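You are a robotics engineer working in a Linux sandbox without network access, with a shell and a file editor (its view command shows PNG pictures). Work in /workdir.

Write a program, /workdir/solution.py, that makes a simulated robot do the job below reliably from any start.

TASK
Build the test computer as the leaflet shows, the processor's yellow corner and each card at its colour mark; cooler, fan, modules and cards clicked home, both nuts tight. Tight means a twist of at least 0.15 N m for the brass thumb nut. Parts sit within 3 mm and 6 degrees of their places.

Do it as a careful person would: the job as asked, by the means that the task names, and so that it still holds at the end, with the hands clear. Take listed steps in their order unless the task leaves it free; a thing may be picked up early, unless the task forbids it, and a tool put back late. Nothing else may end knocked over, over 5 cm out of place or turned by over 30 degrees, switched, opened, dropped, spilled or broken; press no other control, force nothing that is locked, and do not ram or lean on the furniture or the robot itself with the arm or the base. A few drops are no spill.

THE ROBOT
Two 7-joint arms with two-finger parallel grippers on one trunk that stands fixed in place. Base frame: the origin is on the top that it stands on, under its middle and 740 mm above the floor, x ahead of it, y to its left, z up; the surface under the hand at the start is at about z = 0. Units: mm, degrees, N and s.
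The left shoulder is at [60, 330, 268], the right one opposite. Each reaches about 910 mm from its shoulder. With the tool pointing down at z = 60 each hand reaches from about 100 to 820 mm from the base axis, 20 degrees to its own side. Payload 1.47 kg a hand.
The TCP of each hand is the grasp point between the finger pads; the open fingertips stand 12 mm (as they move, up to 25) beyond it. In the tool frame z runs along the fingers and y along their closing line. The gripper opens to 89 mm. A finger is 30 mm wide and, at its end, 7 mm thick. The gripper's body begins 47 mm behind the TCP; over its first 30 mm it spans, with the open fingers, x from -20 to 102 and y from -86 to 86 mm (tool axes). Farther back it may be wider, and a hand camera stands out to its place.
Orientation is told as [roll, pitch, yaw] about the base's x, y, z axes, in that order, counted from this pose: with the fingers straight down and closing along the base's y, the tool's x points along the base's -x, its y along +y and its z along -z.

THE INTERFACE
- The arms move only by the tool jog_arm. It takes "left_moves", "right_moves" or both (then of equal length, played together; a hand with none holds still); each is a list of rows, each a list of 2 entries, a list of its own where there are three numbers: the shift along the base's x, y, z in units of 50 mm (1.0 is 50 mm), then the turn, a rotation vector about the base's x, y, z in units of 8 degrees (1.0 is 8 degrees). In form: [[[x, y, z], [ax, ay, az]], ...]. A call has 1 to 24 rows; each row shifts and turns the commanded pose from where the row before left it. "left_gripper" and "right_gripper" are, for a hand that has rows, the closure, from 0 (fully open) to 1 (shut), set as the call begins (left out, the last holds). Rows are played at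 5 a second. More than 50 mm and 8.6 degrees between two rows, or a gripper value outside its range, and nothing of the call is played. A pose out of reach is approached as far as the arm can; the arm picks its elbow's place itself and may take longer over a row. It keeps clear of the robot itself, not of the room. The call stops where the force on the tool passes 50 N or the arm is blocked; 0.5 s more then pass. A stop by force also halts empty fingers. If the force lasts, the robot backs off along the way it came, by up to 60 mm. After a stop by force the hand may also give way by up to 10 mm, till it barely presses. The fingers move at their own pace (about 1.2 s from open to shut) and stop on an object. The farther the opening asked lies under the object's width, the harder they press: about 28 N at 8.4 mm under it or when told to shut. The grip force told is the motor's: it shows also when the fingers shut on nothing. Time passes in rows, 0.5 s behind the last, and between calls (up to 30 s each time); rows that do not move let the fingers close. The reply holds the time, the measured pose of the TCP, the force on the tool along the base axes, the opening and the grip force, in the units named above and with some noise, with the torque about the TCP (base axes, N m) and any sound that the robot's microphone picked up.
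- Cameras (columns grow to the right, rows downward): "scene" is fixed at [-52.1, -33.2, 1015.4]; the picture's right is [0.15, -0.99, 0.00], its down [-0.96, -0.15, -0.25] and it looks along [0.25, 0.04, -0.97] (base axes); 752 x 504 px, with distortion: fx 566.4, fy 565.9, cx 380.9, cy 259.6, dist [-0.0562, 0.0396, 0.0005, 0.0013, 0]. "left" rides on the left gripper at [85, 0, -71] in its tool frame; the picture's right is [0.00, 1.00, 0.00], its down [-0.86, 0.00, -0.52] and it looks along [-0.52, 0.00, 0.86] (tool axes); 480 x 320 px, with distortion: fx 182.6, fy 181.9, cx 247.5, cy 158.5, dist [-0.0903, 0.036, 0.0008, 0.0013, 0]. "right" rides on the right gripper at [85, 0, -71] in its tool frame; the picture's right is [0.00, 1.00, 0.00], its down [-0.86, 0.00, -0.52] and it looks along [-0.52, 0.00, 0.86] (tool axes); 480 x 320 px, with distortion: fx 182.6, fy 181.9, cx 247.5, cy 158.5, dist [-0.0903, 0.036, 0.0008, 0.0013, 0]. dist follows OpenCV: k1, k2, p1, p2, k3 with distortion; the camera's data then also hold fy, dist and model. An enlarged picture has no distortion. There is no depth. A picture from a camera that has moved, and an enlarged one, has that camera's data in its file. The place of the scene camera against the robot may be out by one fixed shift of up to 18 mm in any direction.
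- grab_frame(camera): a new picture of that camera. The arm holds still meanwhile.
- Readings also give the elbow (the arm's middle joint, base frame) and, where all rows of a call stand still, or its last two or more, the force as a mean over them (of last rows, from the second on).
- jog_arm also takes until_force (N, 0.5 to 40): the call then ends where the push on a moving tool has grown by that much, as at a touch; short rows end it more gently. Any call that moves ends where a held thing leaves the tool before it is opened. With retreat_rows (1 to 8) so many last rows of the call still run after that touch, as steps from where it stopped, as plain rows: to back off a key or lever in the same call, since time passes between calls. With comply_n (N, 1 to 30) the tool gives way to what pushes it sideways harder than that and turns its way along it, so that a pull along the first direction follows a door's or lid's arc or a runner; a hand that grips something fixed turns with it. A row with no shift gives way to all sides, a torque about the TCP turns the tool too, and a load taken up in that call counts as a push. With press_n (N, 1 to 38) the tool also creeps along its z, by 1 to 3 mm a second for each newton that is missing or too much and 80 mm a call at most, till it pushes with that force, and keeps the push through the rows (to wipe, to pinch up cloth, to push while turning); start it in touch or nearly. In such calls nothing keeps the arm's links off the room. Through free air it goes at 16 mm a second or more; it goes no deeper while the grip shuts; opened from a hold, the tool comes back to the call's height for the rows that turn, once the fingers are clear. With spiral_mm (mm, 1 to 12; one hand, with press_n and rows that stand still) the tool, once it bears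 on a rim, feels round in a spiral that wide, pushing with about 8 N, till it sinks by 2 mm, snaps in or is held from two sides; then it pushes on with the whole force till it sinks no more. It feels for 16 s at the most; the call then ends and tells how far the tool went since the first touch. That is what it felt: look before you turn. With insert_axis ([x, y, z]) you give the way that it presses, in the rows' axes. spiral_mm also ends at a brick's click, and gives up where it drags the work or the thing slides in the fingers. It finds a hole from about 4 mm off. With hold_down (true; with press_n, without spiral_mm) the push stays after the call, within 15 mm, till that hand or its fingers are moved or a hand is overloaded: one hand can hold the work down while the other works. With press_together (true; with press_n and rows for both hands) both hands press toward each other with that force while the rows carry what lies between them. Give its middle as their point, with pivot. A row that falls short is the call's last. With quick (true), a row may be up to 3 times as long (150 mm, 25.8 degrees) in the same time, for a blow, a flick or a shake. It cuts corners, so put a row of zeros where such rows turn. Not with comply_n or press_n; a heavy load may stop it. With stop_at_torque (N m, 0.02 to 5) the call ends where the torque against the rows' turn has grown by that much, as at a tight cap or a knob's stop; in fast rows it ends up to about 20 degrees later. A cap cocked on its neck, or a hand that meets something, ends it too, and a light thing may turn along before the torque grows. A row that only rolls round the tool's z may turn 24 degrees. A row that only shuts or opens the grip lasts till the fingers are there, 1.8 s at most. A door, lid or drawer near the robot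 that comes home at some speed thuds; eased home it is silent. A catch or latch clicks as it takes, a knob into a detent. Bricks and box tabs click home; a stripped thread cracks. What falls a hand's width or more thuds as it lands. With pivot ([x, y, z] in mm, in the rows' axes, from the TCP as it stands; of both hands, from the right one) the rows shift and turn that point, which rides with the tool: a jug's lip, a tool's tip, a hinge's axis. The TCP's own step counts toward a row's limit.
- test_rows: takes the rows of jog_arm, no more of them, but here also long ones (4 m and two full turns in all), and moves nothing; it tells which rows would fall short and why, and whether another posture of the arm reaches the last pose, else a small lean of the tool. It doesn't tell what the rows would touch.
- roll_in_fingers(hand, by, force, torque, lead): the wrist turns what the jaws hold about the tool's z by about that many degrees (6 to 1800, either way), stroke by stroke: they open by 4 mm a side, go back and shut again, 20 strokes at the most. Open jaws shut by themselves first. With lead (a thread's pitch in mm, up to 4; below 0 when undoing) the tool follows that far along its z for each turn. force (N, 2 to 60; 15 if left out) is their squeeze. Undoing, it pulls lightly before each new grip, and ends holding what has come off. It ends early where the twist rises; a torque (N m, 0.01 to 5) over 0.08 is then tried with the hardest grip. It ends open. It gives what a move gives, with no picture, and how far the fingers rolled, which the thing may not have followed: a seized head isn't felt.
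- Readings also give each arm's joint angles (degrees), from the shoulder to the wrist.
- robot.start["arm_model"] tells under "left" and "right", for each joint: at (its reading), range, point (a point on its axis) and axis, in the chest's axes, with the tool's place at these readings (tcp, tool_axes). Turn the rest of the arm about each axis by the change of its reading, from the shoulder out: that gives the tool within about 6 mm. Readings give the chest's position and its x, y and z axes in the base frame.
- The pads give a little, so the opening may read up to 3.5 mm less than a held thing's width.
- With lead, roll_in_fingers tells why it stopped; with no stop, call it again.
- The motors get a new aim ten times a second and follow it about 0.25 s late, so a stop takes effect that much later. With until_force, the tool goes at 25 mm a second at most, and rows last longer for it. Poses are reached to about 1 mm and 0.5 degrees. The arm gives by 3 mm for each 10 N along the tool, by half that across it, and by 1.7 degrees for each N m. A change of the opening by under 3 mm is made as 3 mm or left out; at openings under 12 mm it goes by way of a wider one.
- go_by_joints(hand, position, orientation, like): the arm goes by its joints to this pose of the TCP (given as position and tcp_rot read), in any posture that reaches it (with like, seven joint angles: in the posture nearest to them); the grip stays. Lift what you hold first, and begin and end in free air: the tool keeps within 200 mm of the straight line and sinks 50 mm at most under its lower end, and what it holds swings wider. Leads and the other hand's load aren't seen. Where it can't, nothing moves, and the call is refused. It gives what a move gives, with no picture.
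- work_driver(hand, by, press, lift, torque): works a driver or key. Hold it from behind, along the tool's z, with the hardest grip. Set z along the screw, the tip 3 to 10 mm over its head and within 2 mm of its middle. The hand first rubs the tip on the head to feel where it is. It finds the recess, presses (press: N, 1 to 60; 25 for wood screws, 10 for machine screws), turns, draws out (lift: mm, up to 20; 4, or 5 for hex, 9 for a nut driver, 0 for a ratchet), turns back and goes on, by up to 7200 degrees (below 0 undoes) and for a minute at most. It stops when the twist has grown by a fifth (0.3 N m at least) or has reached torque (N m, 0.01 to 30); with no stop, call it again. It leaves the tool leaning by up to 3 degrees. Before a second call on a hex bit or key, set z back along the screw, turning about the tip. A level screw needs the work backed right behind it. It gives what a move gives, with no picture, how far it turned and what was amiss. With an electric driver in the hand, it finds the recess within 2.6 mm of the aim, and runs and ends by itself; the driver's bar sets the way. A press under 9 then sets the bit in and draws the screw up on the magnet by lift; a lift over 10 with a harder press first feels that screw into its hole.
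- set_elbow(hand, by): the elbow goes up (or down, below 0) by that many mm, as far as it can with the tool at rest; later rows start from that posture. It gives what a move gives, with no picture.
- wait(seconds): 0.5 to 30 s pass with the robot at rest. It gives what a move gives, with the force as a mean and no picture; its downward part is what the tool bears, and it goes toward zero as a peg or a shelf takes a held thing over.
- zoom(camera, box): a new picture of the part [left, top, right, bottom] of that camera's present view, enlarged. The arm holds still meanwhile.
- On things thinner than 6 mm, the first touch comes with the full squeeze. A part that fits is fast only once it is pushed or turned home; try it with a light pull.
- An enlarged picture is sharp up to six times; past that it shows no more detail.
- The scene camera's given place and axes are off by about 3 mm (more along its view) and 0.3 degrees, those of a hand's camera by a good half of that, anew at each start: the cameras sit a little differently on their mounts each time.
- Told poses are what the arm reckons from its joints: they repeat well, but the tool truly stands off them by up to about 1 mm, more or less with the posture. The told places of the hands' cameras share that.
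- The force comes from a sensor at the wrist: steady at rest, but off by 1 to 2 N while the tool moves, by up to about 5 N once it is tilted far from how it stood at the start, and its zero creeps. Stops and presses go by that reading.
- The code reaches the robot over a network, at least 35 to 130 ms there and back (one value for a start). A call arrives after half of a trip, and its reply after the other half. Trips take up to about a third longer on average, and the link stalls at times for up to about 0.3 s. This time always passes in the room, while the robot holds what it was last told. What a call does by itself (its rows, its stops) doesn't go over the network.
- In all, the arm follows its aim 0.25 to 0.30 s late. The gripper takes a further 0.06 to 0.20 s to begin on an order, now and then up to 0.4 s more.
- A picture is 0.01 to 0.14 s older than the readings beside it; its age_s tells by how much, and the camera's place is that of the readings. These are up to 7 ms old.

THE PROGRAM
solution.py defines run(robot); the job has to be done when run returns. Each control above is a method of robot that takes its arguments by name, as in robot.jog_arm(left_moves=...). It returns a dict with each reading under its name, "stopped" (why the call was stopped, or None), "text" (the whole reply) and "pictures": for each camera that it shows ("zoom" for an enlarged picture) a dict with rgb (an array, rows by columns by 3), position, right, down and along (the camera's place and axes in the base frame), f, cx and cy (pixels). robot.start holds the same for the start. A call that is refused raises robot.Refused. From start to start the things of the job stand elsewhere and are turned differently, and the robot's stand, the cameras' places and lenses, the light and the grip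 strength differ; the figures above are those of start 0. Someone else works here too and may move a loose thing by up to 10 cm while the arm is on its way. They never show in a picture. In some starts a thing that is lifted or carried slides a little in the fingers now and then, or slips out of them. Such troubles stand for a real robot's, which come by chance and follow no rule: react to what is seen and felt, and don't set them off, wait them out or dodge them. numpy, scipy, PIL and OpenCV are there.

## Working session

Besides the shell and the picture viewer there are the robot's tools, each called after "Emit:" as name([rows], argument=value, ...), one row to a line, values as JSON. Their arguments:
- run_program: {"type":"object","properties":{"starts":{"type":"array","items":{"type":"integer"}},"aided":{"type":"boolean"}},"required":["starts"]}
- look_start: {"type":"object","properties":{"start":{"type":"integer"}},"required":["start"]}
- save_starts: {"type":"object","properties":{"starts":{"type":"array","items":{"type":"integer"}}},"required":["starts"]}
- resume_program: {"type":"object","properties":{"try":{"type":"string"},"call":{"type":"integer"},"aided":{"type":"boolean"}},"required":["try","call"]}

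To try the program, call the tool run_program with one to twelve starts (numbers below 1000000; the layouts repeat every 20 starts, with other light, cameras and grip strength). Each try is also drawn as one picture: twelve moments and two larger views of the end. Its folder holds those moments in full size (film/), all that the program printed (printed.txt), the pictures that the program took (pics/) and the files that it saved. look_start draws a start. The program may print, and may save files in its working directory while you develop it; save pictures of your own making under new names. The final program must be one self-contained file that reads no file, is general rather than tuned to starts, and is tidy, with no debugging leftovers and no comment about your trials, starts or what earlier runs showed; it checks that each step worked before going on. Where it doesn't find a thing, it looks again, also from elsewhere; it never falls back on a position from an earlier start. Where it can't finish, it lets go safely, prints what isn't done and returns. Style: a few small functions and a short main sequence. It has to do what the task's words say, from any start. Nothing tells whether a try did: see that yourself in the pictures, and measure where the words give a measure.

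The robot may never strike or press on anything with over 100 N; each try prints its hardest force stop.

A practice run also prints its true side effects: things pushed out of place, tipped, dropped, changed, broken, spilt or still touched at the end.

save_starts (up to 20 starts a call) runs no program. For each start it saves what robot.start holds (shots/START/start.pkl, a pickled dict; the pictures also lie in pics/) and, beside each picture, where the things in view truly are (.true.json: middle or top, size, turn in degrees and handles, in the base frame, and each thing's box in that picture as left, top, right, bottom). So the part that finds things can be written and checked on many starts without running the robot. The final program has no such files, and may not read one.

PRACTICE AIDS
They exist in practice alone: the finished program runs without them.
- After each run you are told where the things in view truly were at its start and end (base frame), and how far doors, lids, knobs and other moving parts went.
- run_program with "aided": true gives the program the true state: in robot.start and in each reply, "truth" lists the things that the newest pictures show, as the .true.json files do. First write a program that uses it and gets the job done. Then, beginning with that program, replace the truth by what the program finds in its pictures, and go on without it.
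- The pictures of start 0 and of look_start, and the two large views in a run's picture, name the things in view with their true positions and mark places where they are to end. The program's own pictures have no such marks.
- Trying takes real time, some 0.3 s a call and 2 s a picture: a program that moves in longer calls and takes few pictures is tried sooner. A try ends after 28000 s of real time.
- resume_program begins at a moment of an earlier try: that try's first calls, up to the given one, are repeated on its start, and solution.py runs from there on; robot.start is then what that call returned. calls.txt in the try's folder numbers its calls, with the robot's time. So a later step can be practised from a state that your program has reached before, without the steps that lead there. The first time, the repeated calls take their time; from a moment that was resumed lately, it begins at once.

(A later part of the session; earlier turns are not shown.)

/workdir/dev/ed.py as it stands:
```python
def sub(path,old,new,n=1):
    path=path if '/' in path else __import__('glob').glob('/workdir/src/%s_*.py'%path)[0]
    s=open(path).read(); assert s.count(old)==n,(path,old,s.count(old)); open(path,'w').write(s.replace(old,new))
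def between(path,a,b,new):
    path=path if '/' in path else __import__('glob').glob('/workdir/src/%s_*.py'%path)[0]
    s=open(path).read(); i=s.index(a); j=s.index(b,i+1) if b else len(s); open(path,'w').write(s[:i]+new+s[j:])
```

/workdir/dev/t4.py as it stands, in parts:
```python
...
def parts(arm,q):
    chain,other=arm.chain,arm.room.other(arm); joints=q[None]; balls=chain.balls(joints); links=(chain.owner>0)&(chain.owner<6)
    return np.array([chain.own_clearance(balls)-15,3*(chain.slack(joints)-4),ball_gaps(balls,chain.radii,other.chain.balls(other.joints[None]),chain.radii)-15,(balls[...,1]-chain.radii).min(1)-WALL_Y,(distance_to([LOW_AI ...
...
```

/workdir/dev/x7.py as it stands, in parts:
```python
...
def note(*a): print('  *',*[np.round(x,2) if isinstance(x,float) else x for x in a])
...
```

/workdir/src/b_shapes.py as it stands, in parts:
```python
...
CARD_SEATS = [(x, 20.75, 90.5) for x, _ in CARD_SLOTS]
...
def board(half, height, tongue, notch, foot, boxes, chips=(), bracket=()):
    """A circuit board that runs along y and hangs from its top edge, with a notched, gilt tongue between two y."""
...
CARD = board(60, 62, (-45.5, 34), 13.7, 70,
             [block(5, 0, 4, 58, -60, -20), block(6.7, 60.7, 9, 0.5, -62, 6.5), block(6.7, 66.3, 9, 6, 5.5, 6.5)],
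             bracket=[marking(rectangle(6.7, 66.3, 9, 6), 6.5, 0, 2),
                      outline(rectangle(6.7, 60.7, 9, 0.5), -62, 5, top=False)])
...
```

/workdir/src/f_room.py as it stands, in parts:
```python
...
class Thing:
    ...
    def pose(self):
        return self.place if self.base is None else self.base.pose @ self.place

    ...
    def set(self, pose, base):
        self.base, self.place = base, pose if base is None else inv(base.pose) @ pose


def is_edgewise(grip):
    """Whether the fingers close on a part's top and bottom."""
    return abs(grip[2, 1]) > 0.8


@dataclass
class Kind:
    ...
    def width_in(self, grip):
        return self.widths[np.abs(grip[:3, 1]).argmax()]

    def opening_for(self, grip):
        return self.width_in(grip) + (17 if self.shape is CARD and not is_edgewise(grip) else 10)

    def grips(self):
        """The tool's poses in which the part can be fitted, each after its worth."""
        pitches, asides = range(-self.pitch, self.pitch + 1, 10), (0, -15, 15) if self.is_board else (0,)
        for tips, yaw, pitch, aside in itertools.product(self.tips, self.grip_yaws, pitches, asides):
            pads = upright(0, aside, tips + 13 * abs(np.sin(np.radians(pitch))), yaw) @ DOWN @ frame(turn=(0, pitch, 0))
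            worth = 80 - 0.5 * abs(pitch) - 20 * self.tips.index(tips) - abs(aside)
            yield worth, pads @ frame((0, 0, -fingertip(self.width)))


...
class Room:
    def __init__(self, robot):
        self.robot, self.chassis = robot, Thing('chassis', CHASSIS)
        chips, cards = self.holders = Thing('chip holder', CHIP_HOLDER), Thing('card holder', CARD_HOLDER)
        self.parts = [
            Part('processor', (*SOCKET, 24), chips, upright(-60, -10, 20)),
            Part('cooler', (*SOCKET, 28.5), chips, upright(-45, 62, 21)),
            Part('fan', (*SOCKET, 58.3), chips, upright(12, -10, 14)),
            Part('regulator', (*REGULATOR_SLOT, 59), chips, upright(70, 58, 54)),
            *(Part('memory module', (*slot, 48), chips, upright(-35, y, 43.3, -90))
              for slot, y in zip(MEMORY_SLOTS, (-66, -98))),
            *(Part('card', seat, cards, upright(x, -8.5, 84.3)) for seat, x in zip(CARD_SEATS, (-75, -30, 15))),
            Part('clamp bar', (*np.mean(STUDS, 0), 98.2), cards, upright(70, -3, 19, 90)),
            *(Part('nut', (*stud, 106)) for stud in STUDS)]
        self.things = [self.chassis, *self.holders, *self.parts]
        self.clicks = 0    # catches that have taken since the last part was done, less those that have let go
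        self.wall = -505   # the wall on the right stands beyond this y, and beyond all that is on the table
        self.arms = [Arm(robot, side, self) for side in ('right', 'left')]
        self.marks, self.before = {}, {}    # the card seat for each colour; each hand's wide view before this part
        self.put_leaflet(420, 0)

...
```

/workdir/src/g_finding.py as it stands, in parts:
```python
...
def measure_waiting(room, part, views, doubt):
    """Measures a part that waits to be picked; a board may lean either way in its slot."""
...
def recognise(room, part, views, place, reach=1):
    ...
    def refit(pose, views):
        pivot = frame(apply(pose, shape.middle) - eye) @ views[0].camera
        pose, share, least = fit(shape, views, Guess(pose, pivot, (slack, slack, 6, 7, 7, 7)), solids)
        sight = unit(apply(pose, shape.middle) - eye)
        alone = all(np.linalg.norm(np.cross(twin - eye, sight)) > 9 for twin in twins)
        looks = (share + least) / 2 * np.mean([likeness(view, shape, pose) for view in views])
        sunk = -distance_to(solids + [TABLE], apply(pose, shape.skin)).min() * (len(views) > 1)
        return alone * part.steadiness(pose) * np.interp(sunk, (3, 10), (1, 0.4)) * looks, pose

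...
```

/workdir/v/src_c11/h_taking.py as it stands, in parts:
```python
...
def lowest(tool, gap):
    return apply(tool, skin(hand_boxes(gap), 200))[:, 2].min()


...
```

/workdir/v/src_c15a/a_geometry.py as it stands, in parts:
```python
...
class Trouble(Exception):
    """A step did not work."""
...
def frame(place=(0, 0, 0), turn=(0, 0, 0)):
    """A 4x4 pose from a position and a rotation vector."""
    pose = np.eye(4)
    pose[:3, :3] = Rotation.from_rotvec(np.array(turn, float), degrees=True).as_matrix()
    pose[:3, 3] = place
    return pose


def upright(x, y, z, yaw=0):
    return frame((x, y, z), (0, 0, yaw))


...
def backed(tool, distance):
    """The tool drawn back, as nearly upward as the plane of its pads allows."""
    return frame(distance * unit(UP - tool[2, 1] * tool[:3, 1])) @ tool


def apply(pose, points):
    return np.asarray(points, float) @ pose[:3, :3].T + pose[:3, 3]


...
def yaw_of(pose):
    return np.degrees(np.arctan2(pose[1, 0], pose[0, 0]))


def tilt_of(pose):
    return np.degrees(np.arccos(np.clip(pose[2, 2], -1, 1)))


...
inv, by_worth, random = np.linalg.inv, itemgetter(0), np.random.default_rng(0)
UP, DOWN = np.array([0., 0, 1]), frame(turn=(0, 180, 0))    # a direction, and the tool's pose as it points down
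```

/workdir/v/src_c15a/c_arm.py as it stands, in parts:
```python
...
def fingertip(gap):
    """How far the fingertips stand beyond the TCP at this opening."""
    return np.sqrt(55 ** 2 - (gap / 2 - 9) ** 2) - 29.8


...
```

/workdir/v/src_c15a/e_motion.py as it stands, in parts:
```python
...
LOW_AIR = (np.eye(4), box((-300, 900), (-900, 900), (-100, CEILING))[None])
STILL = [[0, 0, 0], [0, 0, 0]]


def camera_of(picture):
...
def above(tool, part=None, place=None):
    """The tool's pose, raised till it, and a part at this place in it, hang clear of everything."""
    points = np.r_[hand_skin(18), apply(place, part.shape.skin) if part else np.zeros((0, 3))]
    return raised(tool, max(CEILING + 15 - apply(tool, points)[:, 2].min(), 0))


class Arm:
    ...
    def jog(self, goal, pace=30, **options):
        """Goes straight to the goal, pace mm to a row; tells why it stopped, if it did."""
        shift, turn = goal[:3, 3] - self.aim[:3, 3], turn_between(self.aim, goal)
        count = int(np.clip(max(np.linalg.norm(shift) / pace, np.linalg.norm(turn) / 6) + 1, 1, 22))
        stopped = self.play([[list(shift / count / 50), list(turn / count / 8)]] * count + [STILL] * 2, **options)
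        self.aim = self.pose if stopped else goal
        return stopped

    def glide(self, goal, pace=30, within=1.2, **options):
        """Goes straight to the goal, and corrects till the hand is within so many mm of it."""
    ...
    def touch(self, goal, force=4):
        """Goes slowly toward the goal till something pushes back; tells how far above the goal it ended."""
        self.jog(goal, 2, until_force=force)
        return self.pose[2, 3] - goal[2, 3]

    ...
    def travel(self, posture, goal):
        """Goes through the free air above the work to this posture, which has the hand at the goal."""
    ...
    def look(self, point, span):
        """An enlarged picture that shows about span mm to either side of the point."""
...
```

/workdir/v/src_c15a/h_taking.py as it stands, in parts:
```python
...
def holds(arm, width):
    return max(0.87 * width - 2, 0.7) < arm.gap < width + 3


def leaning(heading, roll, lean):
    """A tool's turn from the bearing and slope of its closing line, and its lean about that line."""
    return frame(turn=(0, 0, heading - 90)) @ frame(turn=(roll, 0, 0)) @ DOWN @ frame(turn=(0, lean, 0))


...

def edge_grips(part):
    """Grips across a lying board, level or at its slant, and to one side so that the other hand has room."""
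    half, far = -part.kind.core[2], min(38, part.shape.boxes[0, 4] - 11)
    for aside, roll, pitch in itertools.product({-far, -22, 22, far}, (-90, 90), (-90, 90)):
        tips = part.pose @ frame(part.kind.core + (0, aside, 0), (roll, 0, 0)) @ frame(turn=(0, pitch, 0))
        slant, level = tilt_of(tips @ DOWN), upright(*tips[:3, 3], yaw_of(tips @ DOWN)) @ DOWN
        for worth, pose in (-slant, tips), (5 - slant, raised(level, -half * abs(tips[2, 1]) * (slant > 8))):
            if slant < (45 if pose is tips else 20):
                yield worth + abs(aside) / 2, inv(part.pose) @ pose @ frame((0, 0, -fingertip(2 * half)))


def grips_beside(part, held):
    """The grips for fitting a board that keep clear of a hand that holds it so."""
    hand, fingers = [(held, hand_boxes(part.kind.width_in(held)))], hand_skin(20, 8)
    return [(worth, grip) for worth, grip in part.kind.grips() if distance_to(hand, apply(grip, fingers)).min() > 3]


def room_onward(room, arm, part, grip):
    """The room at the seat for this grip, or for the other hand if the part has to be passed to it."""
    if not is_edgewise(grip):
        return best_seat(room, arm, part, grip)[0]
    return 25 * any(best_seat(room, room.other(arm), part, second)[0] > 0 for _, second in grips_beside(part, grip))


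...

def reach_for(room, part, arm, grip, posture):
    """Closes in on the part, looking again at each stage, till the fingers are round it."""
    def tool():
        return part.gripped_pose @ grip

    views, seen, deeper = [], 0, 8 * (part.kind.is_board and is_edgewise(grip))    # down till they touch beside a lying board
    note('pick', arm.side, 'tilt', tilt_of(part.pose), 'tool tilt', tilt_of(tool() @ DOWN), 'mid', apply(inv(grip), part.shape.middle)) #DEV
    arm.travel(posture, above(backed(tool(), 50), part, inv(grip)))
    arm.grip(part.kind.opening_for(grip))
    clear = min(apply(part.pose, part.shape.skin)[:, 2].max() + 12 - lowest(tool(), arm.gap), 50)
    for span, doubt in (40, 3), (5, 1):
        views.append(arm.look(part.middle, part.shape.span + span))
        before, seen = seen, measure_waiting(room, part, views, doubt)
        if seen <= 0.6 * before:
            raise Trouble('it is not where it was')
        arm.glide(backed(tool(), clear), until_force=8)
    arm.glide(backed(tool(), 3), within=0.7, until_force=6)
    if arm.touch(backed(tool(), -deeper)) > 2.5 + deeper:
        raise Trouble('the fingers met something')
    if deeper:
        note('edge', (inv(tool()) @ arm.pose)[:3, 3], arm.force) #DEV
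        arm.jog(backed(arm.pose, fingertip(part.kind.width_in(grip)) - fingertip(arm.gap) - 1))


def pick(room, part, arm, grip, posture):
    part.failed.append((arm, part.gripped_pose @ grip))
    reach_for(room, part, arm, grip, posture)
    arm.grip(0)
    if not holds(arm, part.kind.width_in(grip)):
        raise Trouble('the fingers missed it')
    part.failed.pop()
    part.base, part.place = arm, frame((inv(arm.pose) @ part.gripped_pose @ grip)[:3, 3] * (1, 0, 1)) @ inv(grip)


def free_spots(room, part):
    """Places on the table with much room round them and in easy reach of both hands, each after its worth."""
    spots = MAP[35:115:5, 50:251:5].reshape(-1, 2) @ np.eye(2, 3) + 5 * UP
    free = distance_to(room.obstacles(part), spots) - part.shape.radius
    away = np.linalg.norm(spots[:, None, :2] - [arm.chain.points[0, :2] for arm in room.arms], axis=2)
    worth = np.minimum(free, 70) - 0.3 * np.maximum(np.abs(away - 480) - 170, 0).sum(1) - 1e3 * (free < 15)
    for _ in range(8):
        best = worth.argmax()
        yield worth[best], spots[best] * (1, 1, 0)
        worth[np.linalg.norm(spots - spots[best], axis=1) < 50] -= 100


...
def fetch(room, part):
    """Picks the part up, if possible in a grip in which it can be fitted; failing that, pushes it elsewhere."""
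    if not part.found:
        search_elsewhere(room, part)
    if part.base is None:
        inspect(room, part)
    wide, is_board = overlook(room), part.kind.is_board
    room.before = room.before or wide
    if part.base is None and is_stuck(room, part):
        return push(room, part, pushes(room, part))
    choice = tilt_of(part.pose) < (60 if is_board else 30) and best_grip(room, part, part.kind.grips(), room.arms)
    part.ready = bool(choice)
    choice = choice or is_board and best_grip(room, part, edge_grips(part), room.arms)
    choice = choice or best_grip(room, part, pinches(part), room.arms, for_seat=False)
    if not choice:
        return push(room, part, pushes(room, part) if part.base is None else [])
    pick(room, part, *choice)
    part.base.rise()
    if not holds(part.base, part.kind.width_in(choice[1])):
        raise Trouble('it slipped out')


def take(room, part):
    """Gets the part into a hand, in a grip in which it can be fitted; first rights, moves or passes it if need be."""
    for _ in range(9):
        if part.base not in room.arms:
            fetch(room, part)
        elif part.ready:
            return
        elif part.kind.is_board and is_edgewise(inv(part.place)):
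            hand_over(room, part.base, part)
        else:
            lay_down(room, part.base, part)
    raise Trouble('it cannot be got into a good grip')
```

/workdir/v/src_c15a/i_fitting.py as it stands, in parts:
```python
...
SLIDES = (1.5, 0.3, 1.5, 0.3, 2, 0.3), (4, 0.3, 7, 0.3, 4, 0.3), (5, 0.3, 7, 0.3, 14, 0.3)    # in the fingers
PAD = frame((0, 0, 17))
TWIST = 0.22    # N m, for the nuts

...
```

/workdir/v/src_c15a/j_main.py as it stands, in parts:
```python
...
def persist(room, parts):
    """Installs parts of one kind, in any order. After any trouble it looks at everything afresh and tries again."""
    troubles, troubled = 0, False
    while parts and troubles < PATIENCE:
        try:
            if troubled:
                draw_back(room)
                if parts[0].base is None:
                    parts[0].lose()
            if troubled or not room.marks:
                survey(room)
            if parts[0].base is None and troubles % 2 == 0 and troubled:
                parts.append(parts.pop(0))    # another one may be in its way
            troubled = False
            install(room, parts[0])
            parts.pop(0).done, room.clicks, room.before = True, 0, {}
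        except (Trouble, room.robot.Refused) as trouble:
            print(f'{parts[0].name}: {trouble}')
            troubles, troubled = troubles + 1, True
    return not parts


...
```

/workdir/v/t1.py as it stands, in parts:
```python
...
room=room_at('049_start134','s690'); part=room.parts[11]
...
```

View /workdir/v/a.png

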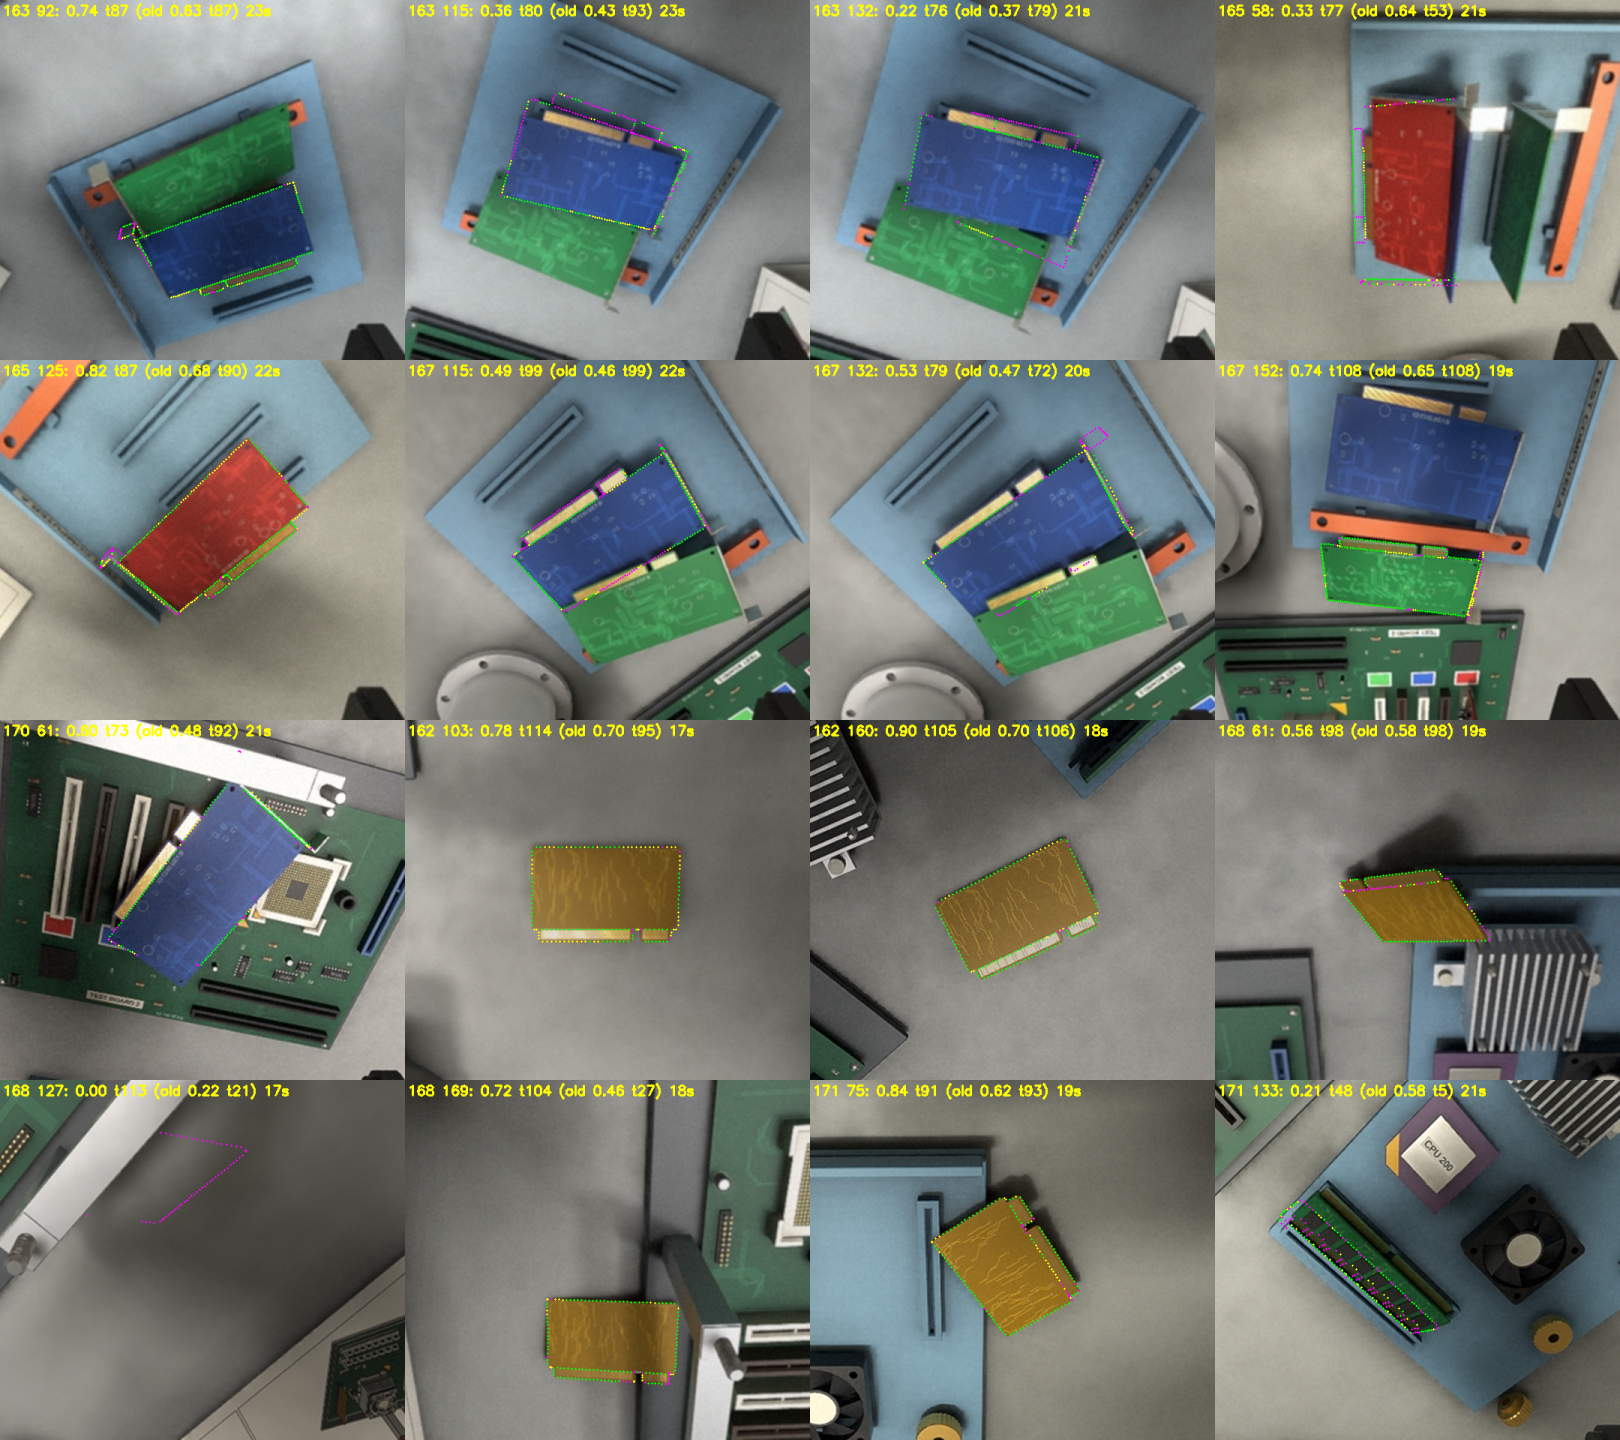

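```bash
cd /workdir; for s in 163 165 167 170; do python3 dev/sum.py 051_start$s '[678] ' 2300 | sed -E 's/ (\?\?|Cs|Cr|Pr|Fn|Rr|My|Br|Nt)[0-9]+(\([^)]*\))?//g; s/\{rec#[0-9]+ CARD [0-9.]+ x1[^}]*\}//g; s/surveyed s[0-9]+ \[\]//g; s/; the commanded[^>]*//g; s/ tool tilt/ tt/g' | tr -s ' \n' | cut -c1-700; done
```

```text
##### 051_start163 6 card#27: pick left tilt 0.8 tt 0.0 mid [-6.1 -6.7 40.3] Cd75 Cd74 [g1.7] DROP l20 [g1.7] 
 !! card: dropped on purpose
 Fs94 Cd38(#56 -1,0,3,-6,-0,0) Cd77(#57 -1,0,15,-2,1,-0) tilt -2.1 seat 35.0 0.0 touch 6.8 press 1 [0.2 -2.0 1.3]
7 card#89: pick left tilt 2.0 tt 0.0 mid [-6.1 -6.7 40.3] Cd73 Cd76 [g1.7] DROP l70 [g0.0] 
 !! card: dropped on purpose
 Cd68 
8 card#134: pick left tilt 2.1 tt 0.0 mid [-6.1 -6.7 45.3] Cd66 Cd68 [g1.7] DROP l20 [g0.0] 
 !! card: dropped on purpose
 Cd61 {rec#92 CARD 0.63 x2 [355 316 24] tilt 87} push left [5 -8.6 0] tt 6.1 z 16.2 [g0.0] pushed [4.6 -7.2 0.1] {rec#93 CARD 0.67 x2 [355 314 23] tilt 85} push left [12.5 -21.6 0] tt 8.5 z 23.3 [g0.0] pushed [11.5 -20.3 -0.5] {rec#94 CARD 0.70 x2 [355 315 20] tilt 87} push left [12.9 -48.3 0] tt 42.2 z 7.3 [g0.0] pushed [12.8 -45.6 0] {rec#95 CARD 0.63 x2 [355 315 20] tilt 87} push right [9.6 2.5 0] tt 7.5 z 19.5 [g0.0] pushed [8 1.5 0.2] {rec#96 CARD 0.59 x2 [355 314 21] tilt 92} push left [-7.0 -7.0 0] tt 6.6 z 10.4 [g0.0] pushed [-5.3 -5.7 -0.5] {rec#97 CARD 0.64 x2 [354 313 21] tilt 85} push left [-35.3 -35.3 0] tt 31.2 z 3.1 [g0.0] pushed [-34.1 -34.3 0] {rec#98 CARD 0.65 x2 [354 313 2
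 !! card: it cannot be got into a good grip
 Cd59(#110 -1,-2,-0,-0,-0,5) 
7 card#374: {rec#115 CARD 0.43 x2 [344 323 25] tilt 93} pick left tilt 93.3 tt 0.0 mid [44.4 2.8 23.5] Cd65 Cd59 edge [-1.0 0.3 -1.1] [0 1.2 0.8] [g0.0] <#396 stopped in row 1 (left hand): the held thing left the tool> 
 !! card: the fingers missed it
 Cd70(#127 1,5,-0,0,0,2) {rec#132 CARD 0.37 x2 [358 329 39] tilt 79} pick left tilt 79.1 tt 16.5 mid [31.8 -3.2 25.3] Cd54(#133 1,-5,0,0,0,0) Cd38(#134 -0,-0,-1,0,0,-0) 
 !! card: it is not where it was
 Cd70 
8 card#462: {rec#149 CARD 0.41 x2 [348 323 34] tilt 86} pick left tilt 85.8 tt 0.0 mid [32.1 2.7 13.2] Cd43(#150 -1,-1,-0,0,0,-1) Cd46(#151 -0,-0,0,-0,0,-0) edge [0.2 -0.1 7.9] [0.1 0.4 -0.4] [g69.6] <#486 stopped in row 5 (left hand): the held thing left the tool> 
 !! card: the left hand met something
 
RESULT [7, 8] real 3166 cpu 567 zoo 189/99 go_ 106/202 jog 185/180 wai 19/9
##### 051_start165 6 card#28: pick left tilt 3.3 tt 0.0 mid [-6.1 -6.7 40.3] Cd73 Cd74 [g1.6] DROP l110 [g0.0] 
 !! card: dropped on purpose
 Cd62 Cd72 {rec#58 CARD 0.64 x2 [318 400 37] tilt 53} push left [40 0 0] tt 5.1 z 39.4 [g0.0] pushed [38.2 0.2 -0.3] {rec#59 CARD 0.65 x2 [322 405 36] tilt 59} push left [40 0 0] tt 12.2 z 25.3 [g0.0] pushed [38.8 -0.2 0.2] {rec#60 CARD 0.63 x2 [348 404 34] tilt 59} push left [-35 0 0] tt 1.1 z 34.9 [g0.0] pushed [-32.8 -0.2 -0.4] {rec#61 CARD 0.69 x2 [346 409 31] tilt 67} pick left tilt 66.9 tt 28.3 mid [43.8 -3.2 11.9] Cd74 Cd66 edge [1.4 0.0 7.2] [1.8 1.3 2.2] [g69.2] <#154 stopped in row 4 (left hand): the held thing left the tool> 
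 !! card: the left hand met something
 Cd81 Cd69 
7 card#177: pick left tilt 2.5 tt 0.0 mid [-6.1 -6.7 40.3] Cd59 Cd56 [g2.0] DROP l20 [g1.6] 
 !! card: dropped on purpose
 Fs86 Cd15(#96 1,-0,-0,2,1,0) Cd68(#97 5,0,18,-4,-6,0) Cd66(#98 5,0,18,-4,-6,0) tilt -3.8 seat 35.0 0.0 touch -2.2 press 0 [-2.2 1.7 2.5] <#238 stopped in row 4 (left hand): the held thing left the tool> 
 !! card: the left hand met something
 Cd81 Cd70 
8 card#262: pick left tilt 2.5 tt 0.0 mid [-6.1 -6.7 40.3] Cd70 Cd69 [g1.6] Fs92 Cd67 Cd68 Cd66 tilt 0.0 seat 35.0 0.0 touch 5.7 press 1 [-1.3 0.1 0.8]
6 card#299: {rec#125 CARD 0.68 x2 [341 414 23] tilt 90} pick left tilt 89.8 tt 0.0 mid [-32.0 3.2 24.0] Cd69 Cd78 edge [0.4 0.0 7.7] [-0.6 0.3 0.4] [g69.6] lay [279.3 -370.8 35.3] tt 10.0 part tilt 89.8 margin 25.3 {rec#128 CARD 0.53 x2 [301 -401 3] tilt 89} pick right tilt 88.6 tt 0.0 mid [44.4 3.4 22.7] Cd96 Cd87 edge [0.1 -0.3 7.7] [0.7 -0.1 -0.1] [g69.6] pick left tilt 45.0 tt 45.8 mid [-10.0 -6.7 46.1] Cd65 Cd68 [g1.6] Fs84 Cd69 Cd70 Cd70 tilt -0.1 seat 35.0 0.0 <#386 TOUCH> 
 !! card: the left hand met something
 Fs86 Cd66 Cd66 Cd66 tilt 0.6 seat 35.0 0.0 <#419 TOUCH> 
 !! card: the left hand met something
 Fs80 Cd67 Cd67 Cd68 tilt 0.5 seat 35.0 0.0 <#452 TOUCH> 
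 !! card: the left hand met something
 lay [369.5 -363.0 73.0] tt 40.0 part tilt 40.7 margin 35.0
RESULT [6, 7] real 2932 cpu 476 zoo 259/149 go_ 128/186 jog 223/217 wai 25/14
##### 051_start167 6 card#28: pick left tilt 4.1 tt 0.0 mid [6.1 6.7 40.3] Cd82 Cd76 [g1.6] DROP l40 [g0.0] 
 !! card: dropped on purpose
 Cd94 Cd66 {rec#56 CARD 0.66 x2 [257 464 48] tilt 2} pick left tilt 0.0 tt 0.0 mid [-6.1 -6.7 40.3] Cd66 Cd65 [g1.6] Fs88 Cd67 Cd68 Cd68 tilt 0.9 seat 35.0 0.0 touch 5.6 press 1 [-1.2 -0.1 0.9]
7 card#121: pick left tilt 4.5 tt 10.0 mid [-9.1 -6.7 41.2] Cd80 Cd79 [g1.6] DROP l40 [g0.0] 
 !! card: dropped on purpose
 Cd67 
8 card#164: pick left tilt 3.5 tt 0.0 mid [-6.1 -6.7 40.3] Cd71 Cd68 [g5.2] 
 !! card: the fingers missed it
 pick left tilt 1.4 tt 10.0 mid [10.0 6.7 46.1] Cd71 Cd67 [g1.6] DROP l100 [g0.0] 
 !! card: dropped on purpose
 Cd33(#108 4,-2,-0,0,0,-4) Cd36(#109 0,-6,-0,0,0,-4) 
7 card#245: {rec#115 CARD 0.46 x2 [250 390 20] tilt 99} pick right tilt 98.7 tt 8.7 mid [28.1 3.2 25.3] Cd57 Cd75 <#265 TOUCH> 
 !! card: the right hand met something
 Cd72 {rec#132 CARD 0.47 x2 [251 388 30] tilt 72} pick left tilt 71.5 tt 5.8 mid [48.7 -3.2 11.9] Cd62 Cd63 edge [-0.5 -0.2 -1.0] [0 0.7 1.2] [g36.4] <#314 stopped in row 1 (left hand): the held thing left the tool> 
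 !! card: the fingers missed it
 Cd35(#144 1,1,0,0,0,2) Cd37(#145 5,0,-0,-0,-0,3) 
8 card#341: {rec#152 CARD 0.65 x2 [233 277 13] tilt 108} pick left tilt 108.1 tt 19.8 mid [31.8 -3.2 25.3] Cd69 Cd70 edge [0.1 0.2 4.7] [-0.4 0.9 1.2] [g7.2] <#363 stopped in row 4 (left hand): the held thing left the tool> 
 !! card: the fingers missed it
 
RESULT [7, 8] real 2220 cpu 362 zoo 169/101 go_ 70/100 jog 118/111 wai 19/11
##### 051_start170 6 card#28: pick left tilt 1.8 tt 0.0 mid [-6.1 -6.7 40.3] Cd63 Cd66 [g1.6] Fs93 Cd70 Cd74 Cd76 tilt 0.1 seat 35.0 0.0 DROP t0.5 [g0.0] 
 !! card: dropped on purpose
 Cd86 Cd49(#56 1,-1,0,0,0,-0) {rec#61 CARD 0.48 x2 [302 7 30] tilt 92} pick left tilt 92.4 tt 0.0 mid [-43.4 -2.9 29.1] Cd65 Cd68 edge [-0.1 0.3 7.4] [-0.2 0 0] [g70.1] pick right tilt 44.8 tt 44.8 mid [6.1 6.7 40.3] Cd45(#64 0,-0,0,0,3,3) Cd39(#65 0,-0,-0,0,0,-0) 
 !! card: it is not where it was
 lay [176.4 -164.1 38.1] tt 0.0 part tilt 95.0 margin 33.1 {rec#66 CARD 0.64 x2 [139 -135 7] tilt 88} pick left tilt 88.0 tt 0.0 mid [-44.4 -3.4 23.1] Cd84 Cd76 edge [0.0 -0.2 7.2] [0.2 0 0] [g70.4] pick right tilt 44.9 tt 44.9 mid [6.1 6.7 40.3] Cd60(#69 6,-0,0,0,-0,3) Cd49(#70 0,-0,-0,-0,0,0) [g1.9] Fs89 Cd68 Cd75 Cd68 tilt 0.2 seat 35.0 0.0 touch 5.8 press 1 [0.4 0.4 0.7]
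7 card#174: pick left tilt 2.5 tt 0.0 mid [-6.1 -6.7 40.3] Cd73 Cd71 [g1.6] Fs91 Cd63 Cd67 Cd67 tilt 0.1 seat 35.0 0.0 touch 5.2 press 1 [-0.7 -0.6 1.1]
8 card#216: pick left tilt 1.8 tt 0.0 mid [-6.1 -6.7 40.3] Cd55 Cd47(#86 -0,-0,-0,0,-0,-0) [g0.0] 
 !! card: the fingers missed it
 Cd50 pick left tilt 1.6 tt 0.0 mid [6.1 6.7 40.3] Cd61 Cd51 [g0.0] 
 !! card: the fingers missed it
 Cd50 pick left tilt 1.6 tt 0.0 mid [-6.1 -6.7 40.3] Cd52 Cd48(#116 0,-0,-0,-0,-0,-0) [g0.0] 
 !! card: the fingers missed it
 Cd47(#126 1,-0,0,0,-1,-0) pick left tilt 1.8 tt 0.0 mid [6.1 6.7 40.3] Cd56 Cd33(#131 0,0,-0,-0,-0,0) 
 !! card: it is not where it was
 Cd48(#141 -1,0,-0,-0,0,0) pick left tilt 1.5 tt 0.0 mid [-8.8 6.7 40.3] Cd53 Cd45(#146 0,0,-0,0,-0,0) [g0.0] 
 !! card: the fingers missed it
 Cd47(#156 0,0,0,-0,1,0) pick left tilt 1.4 tt 0.0 mid [-21.1 -6.7 40.3] Cd57 Cd44(#161 0,-0,-0,0,0,0) [g0.0] 
 !! card: the fingers missed it
 
RESULT [8, 9] real 2598 cpu 410 zoo 313/161 go_ 143/164 jog 252/221 wai 32/15
```

```bash
cd /workdir; export PYTHONPATH=$PYTHONPATH:dev; grep -n "is_edgewise" src/*.py dev/*.py | cut -c1-170; python3 - <<'E'
from ed import *
sub('g','np.interp(sunk, (3, 10), (1, 0.4))','np.interp(sunk, (4, 11), (1, 0.4))')
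between('f','def is_edgewise(','@dataclass','')
sub('f','''    def opening_for(self, grip):
        return self.width_in(grip) + (17 if self.shape is CARD and not is_edgewise(grip) else 10)
''','''    def is_edgewise(self, grip):
        """Whether the fingers close on the edges of a board."""
        return self.is_board and abs(grip[0, 1]) < 0.7

    def opening_for(self, grip):
        return self.width_in(grip) + (17 if self.shape is CARD and not self.is_edgewise(grip) else 10)

    def grip(self, tips, yaw, pitch=0, aside=0):
        """The tool's pose on the part, with the fingertips at this height."""
        pads = upright(0, aside, tips + 13 * abs(np.sin(np.radians(pitch))), yaw) @ DOWN @ frame(turn=(0, pitch, 0))
        return pads @ frame((0, 0, -fingertip(self.width)))
''')
sub('f','''            pads = upright(0, aside, tips + 13 * abs(np.sin(np.radians(pitch))), yaw) @ DOWN @ frame(turn=(0, pitch, 0))
            worth = 80 - 0.5 * abs(pitch) - 20 * self.tips.index(tips) - abs(aside)
            yield worth, pads @ frame((0, 0, -fingertip(self.width)))
''','''            yield 80 - 0.5 * abs(pitch) - 20 * self.tips.index(tips) - abs(aside), self.grip(tips, yaw, pitch, aside)
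''')
sub('f','''zip(CARD_SEATS, (-75, -30, 15))''','''zip(CARD_SEATS[::-1], (15, -30, -75))''')
between('h','def edge_grips(','def grips_beside(','''def edge_grips(part):
    """Grips on a lying board that leave the other hand room: from end to end, or across it to one side.

    A level hand gets its tips down beside the board; one that is at the board's slant needs room under it.
    """
    kind, far = part.kind, min(38, part.shape.boxes[0, 4] - 11)
    places = [(2, aside, abs(aside) / 2) for aside in {-far, -22, 22, far}] + [(1, 0, 30)] * bool(kind.widths[1])
    for (axis, aside, worth), line, lean in itertools.product(places, (-1, 1), (0, -15, 15)):
        x, y, z = line * part.pose[:3, axis]
        width, slant = kind.widths[axis], np.degrees(np.arcsin(np.clip(z, -1, 1)))
        for roll, depth in (0, width / 2 * abs(z)), (slant, 4):
            tips = frame(apply(part.pose, kind.core + (0, aside, 0))) @ leaning(np.degrees(np.arctan2(y, x)), roll, lean)
            if abs(slant) < 44:
                tool = tips @ frame((0, 0, depth + 4 * bool(lean) - fingertip(width)))
                yield worth - abs(lean) - abs(slant - roll) - abs(roll) / 3, inv(part.pose) @ tool


''')
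sub('h','    if not is_edgewise(grip):','    if not part.kind.is_edgewise(grip):')
between('h','def reach_for(','def free_spots(','''def reach_for(room, part, arm, grip, posture):
    """Closes in on the part, looking again at each stage, till the fingers are round it."""
    def tool():
        pads = part.gripped_pose @ grip @ PAD
        plumb = deeper and tilt_of(pads @ DOWN) < 5
        return (upright(*pads[:3, 3], yaw_of(pads @ DOWN)) @ DOWN if plumb else pads) @ inv(PAD)

    views, seen, deeper = [], 0, 8 * part.kind.is_edgewise(grip)    # down till they touch beside a lying board
    note('pick', arm.side, 'tilt', tilt_of(part.pose), 'tool tilt', tilt_of(tool() @ DOWN), 'mid', apply(inv(grip), part.shape.middle)) #DEV
    arm.travel(posture, above(backed(tool(), 50), part, inv(grip)))
    arm.grip(part.kind.opening_for(grip))
    clear = min(apply(part.pose, part.shape.skin)[:, 2].max() + 12 - lowest(tool(), arm.gap), 50)
    for span, doubt in (40, 3), (5, 1):
        views.append(arm.look(part.middle, part.shape.span + span))
        before, seen = seen, measure_waiting(room, part, views, doubt)
        if seen <= 0.6 * before:
            raise Trouble('it is not where it was')
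        arm.glide(backed(tool(), clear), until_force=8)
    arm.glide(backed(tool(), 3 + deeper / 2), within=0.7, until_force=6)
    if arm.touch(backed(tool(), -deeper)) > 2.5 + deeper:
        raise Trouble('the fingers met something')
    if deeper:
        note('edge', (inv(tool()) @ arm.pose)[:3, 3], arm.force) #DEV
        arm.jog(backed(arm.pose, fingertip(part.kind.width_in(grip)) - fingertip(arm.gap) - 2))


def pick(room, part, arm, grip, posture):
    part.failed.append((arm, part.gripped_pose @ grip))
    reach_for(room, part, arm, grip, posture)
    arm.grip(0)
    place = frame((inv(arm.pose) @ part.gripped_pose @ grip)[:3, 3] * (1, 0, 1)) @ inv(grip)
    if part.kind.is_edgewise(grip) and arm.gap < 6:    # it may have tipped up between the pads
        place = inv(part.kind.grip(-part.kind.widths[2], -90 * np.sign(grip[1, 0]), aside=grip[1, 3]))
    if not holds(arm, part.kind.width_in(inv(place))):
        if part.base in room.holders:
            part.set(part.pose, None)
        raise Trouble('the fingers missed it')
    part.failed.pop()
    part.base, part.place = arm, place


''')
sub('h','''part.kind.width_in(choice[1])):''','''part.kind.width_in(inv(part.place))):''')
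sub('h','''part.kind.is_board and is_edgewise(inv(part.place))''','''part.kind.is_edgewise(inv(part.place))''')
sub('i','''PAD = frame((0, 0, 17))\n''','')
sub('e','''STILL = [[0, 0, 0], [0, 0, 0]]\n''','''STILL = [[0, 0, 0], [0, 0, 0]]\nPAD = frame((0, 0, 17))    # the middle of what the pads hold\n''')
sub('j','''            if parts[0].base is None and troubles % 2 == 0 and troubled:
''','''            if troubled and parts[0].base in (None, *room.holders):
''')
E
sed -n '/^def hand_over/,/^def pushes/p' src/h_taking.py | head -5
```

```text
src/f_room.py:31:def is_edgewise(grip):
src/f_room.py:56:        return self.width_in(grip) + (17 if self.shape is CARD and not is_edgewise(grip) else 10)
src/h_taking.py:60:    if not is_edgewise(grip):
src/h_taking.py:90:    views, seen, deeper = [], 0, 8 * (part.kind.is_board and is_edgewise(grip))    # down till they touch beside a lying board
src/h_taking.py:273:        elif part.kind.is_board and is_edgewise(inv(part.place)):
def hand_over(room, giver, part):
    """Passes a board that is held by its edges to the other hand, which takes its faces; else lays it down."""
    held, mirror = inv(part.place), giver.chain.mirror
    slant = frame(turn=(-45 * mirror, 0, 0)) @ upright(0, 0, 0, 90 * mirror * np.sign(held[0, 2]))
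    meetings = [upright(340, 0, 290, yaw) @ slant @ held for yaw in (0, -15, 15, -30, 30)]
```

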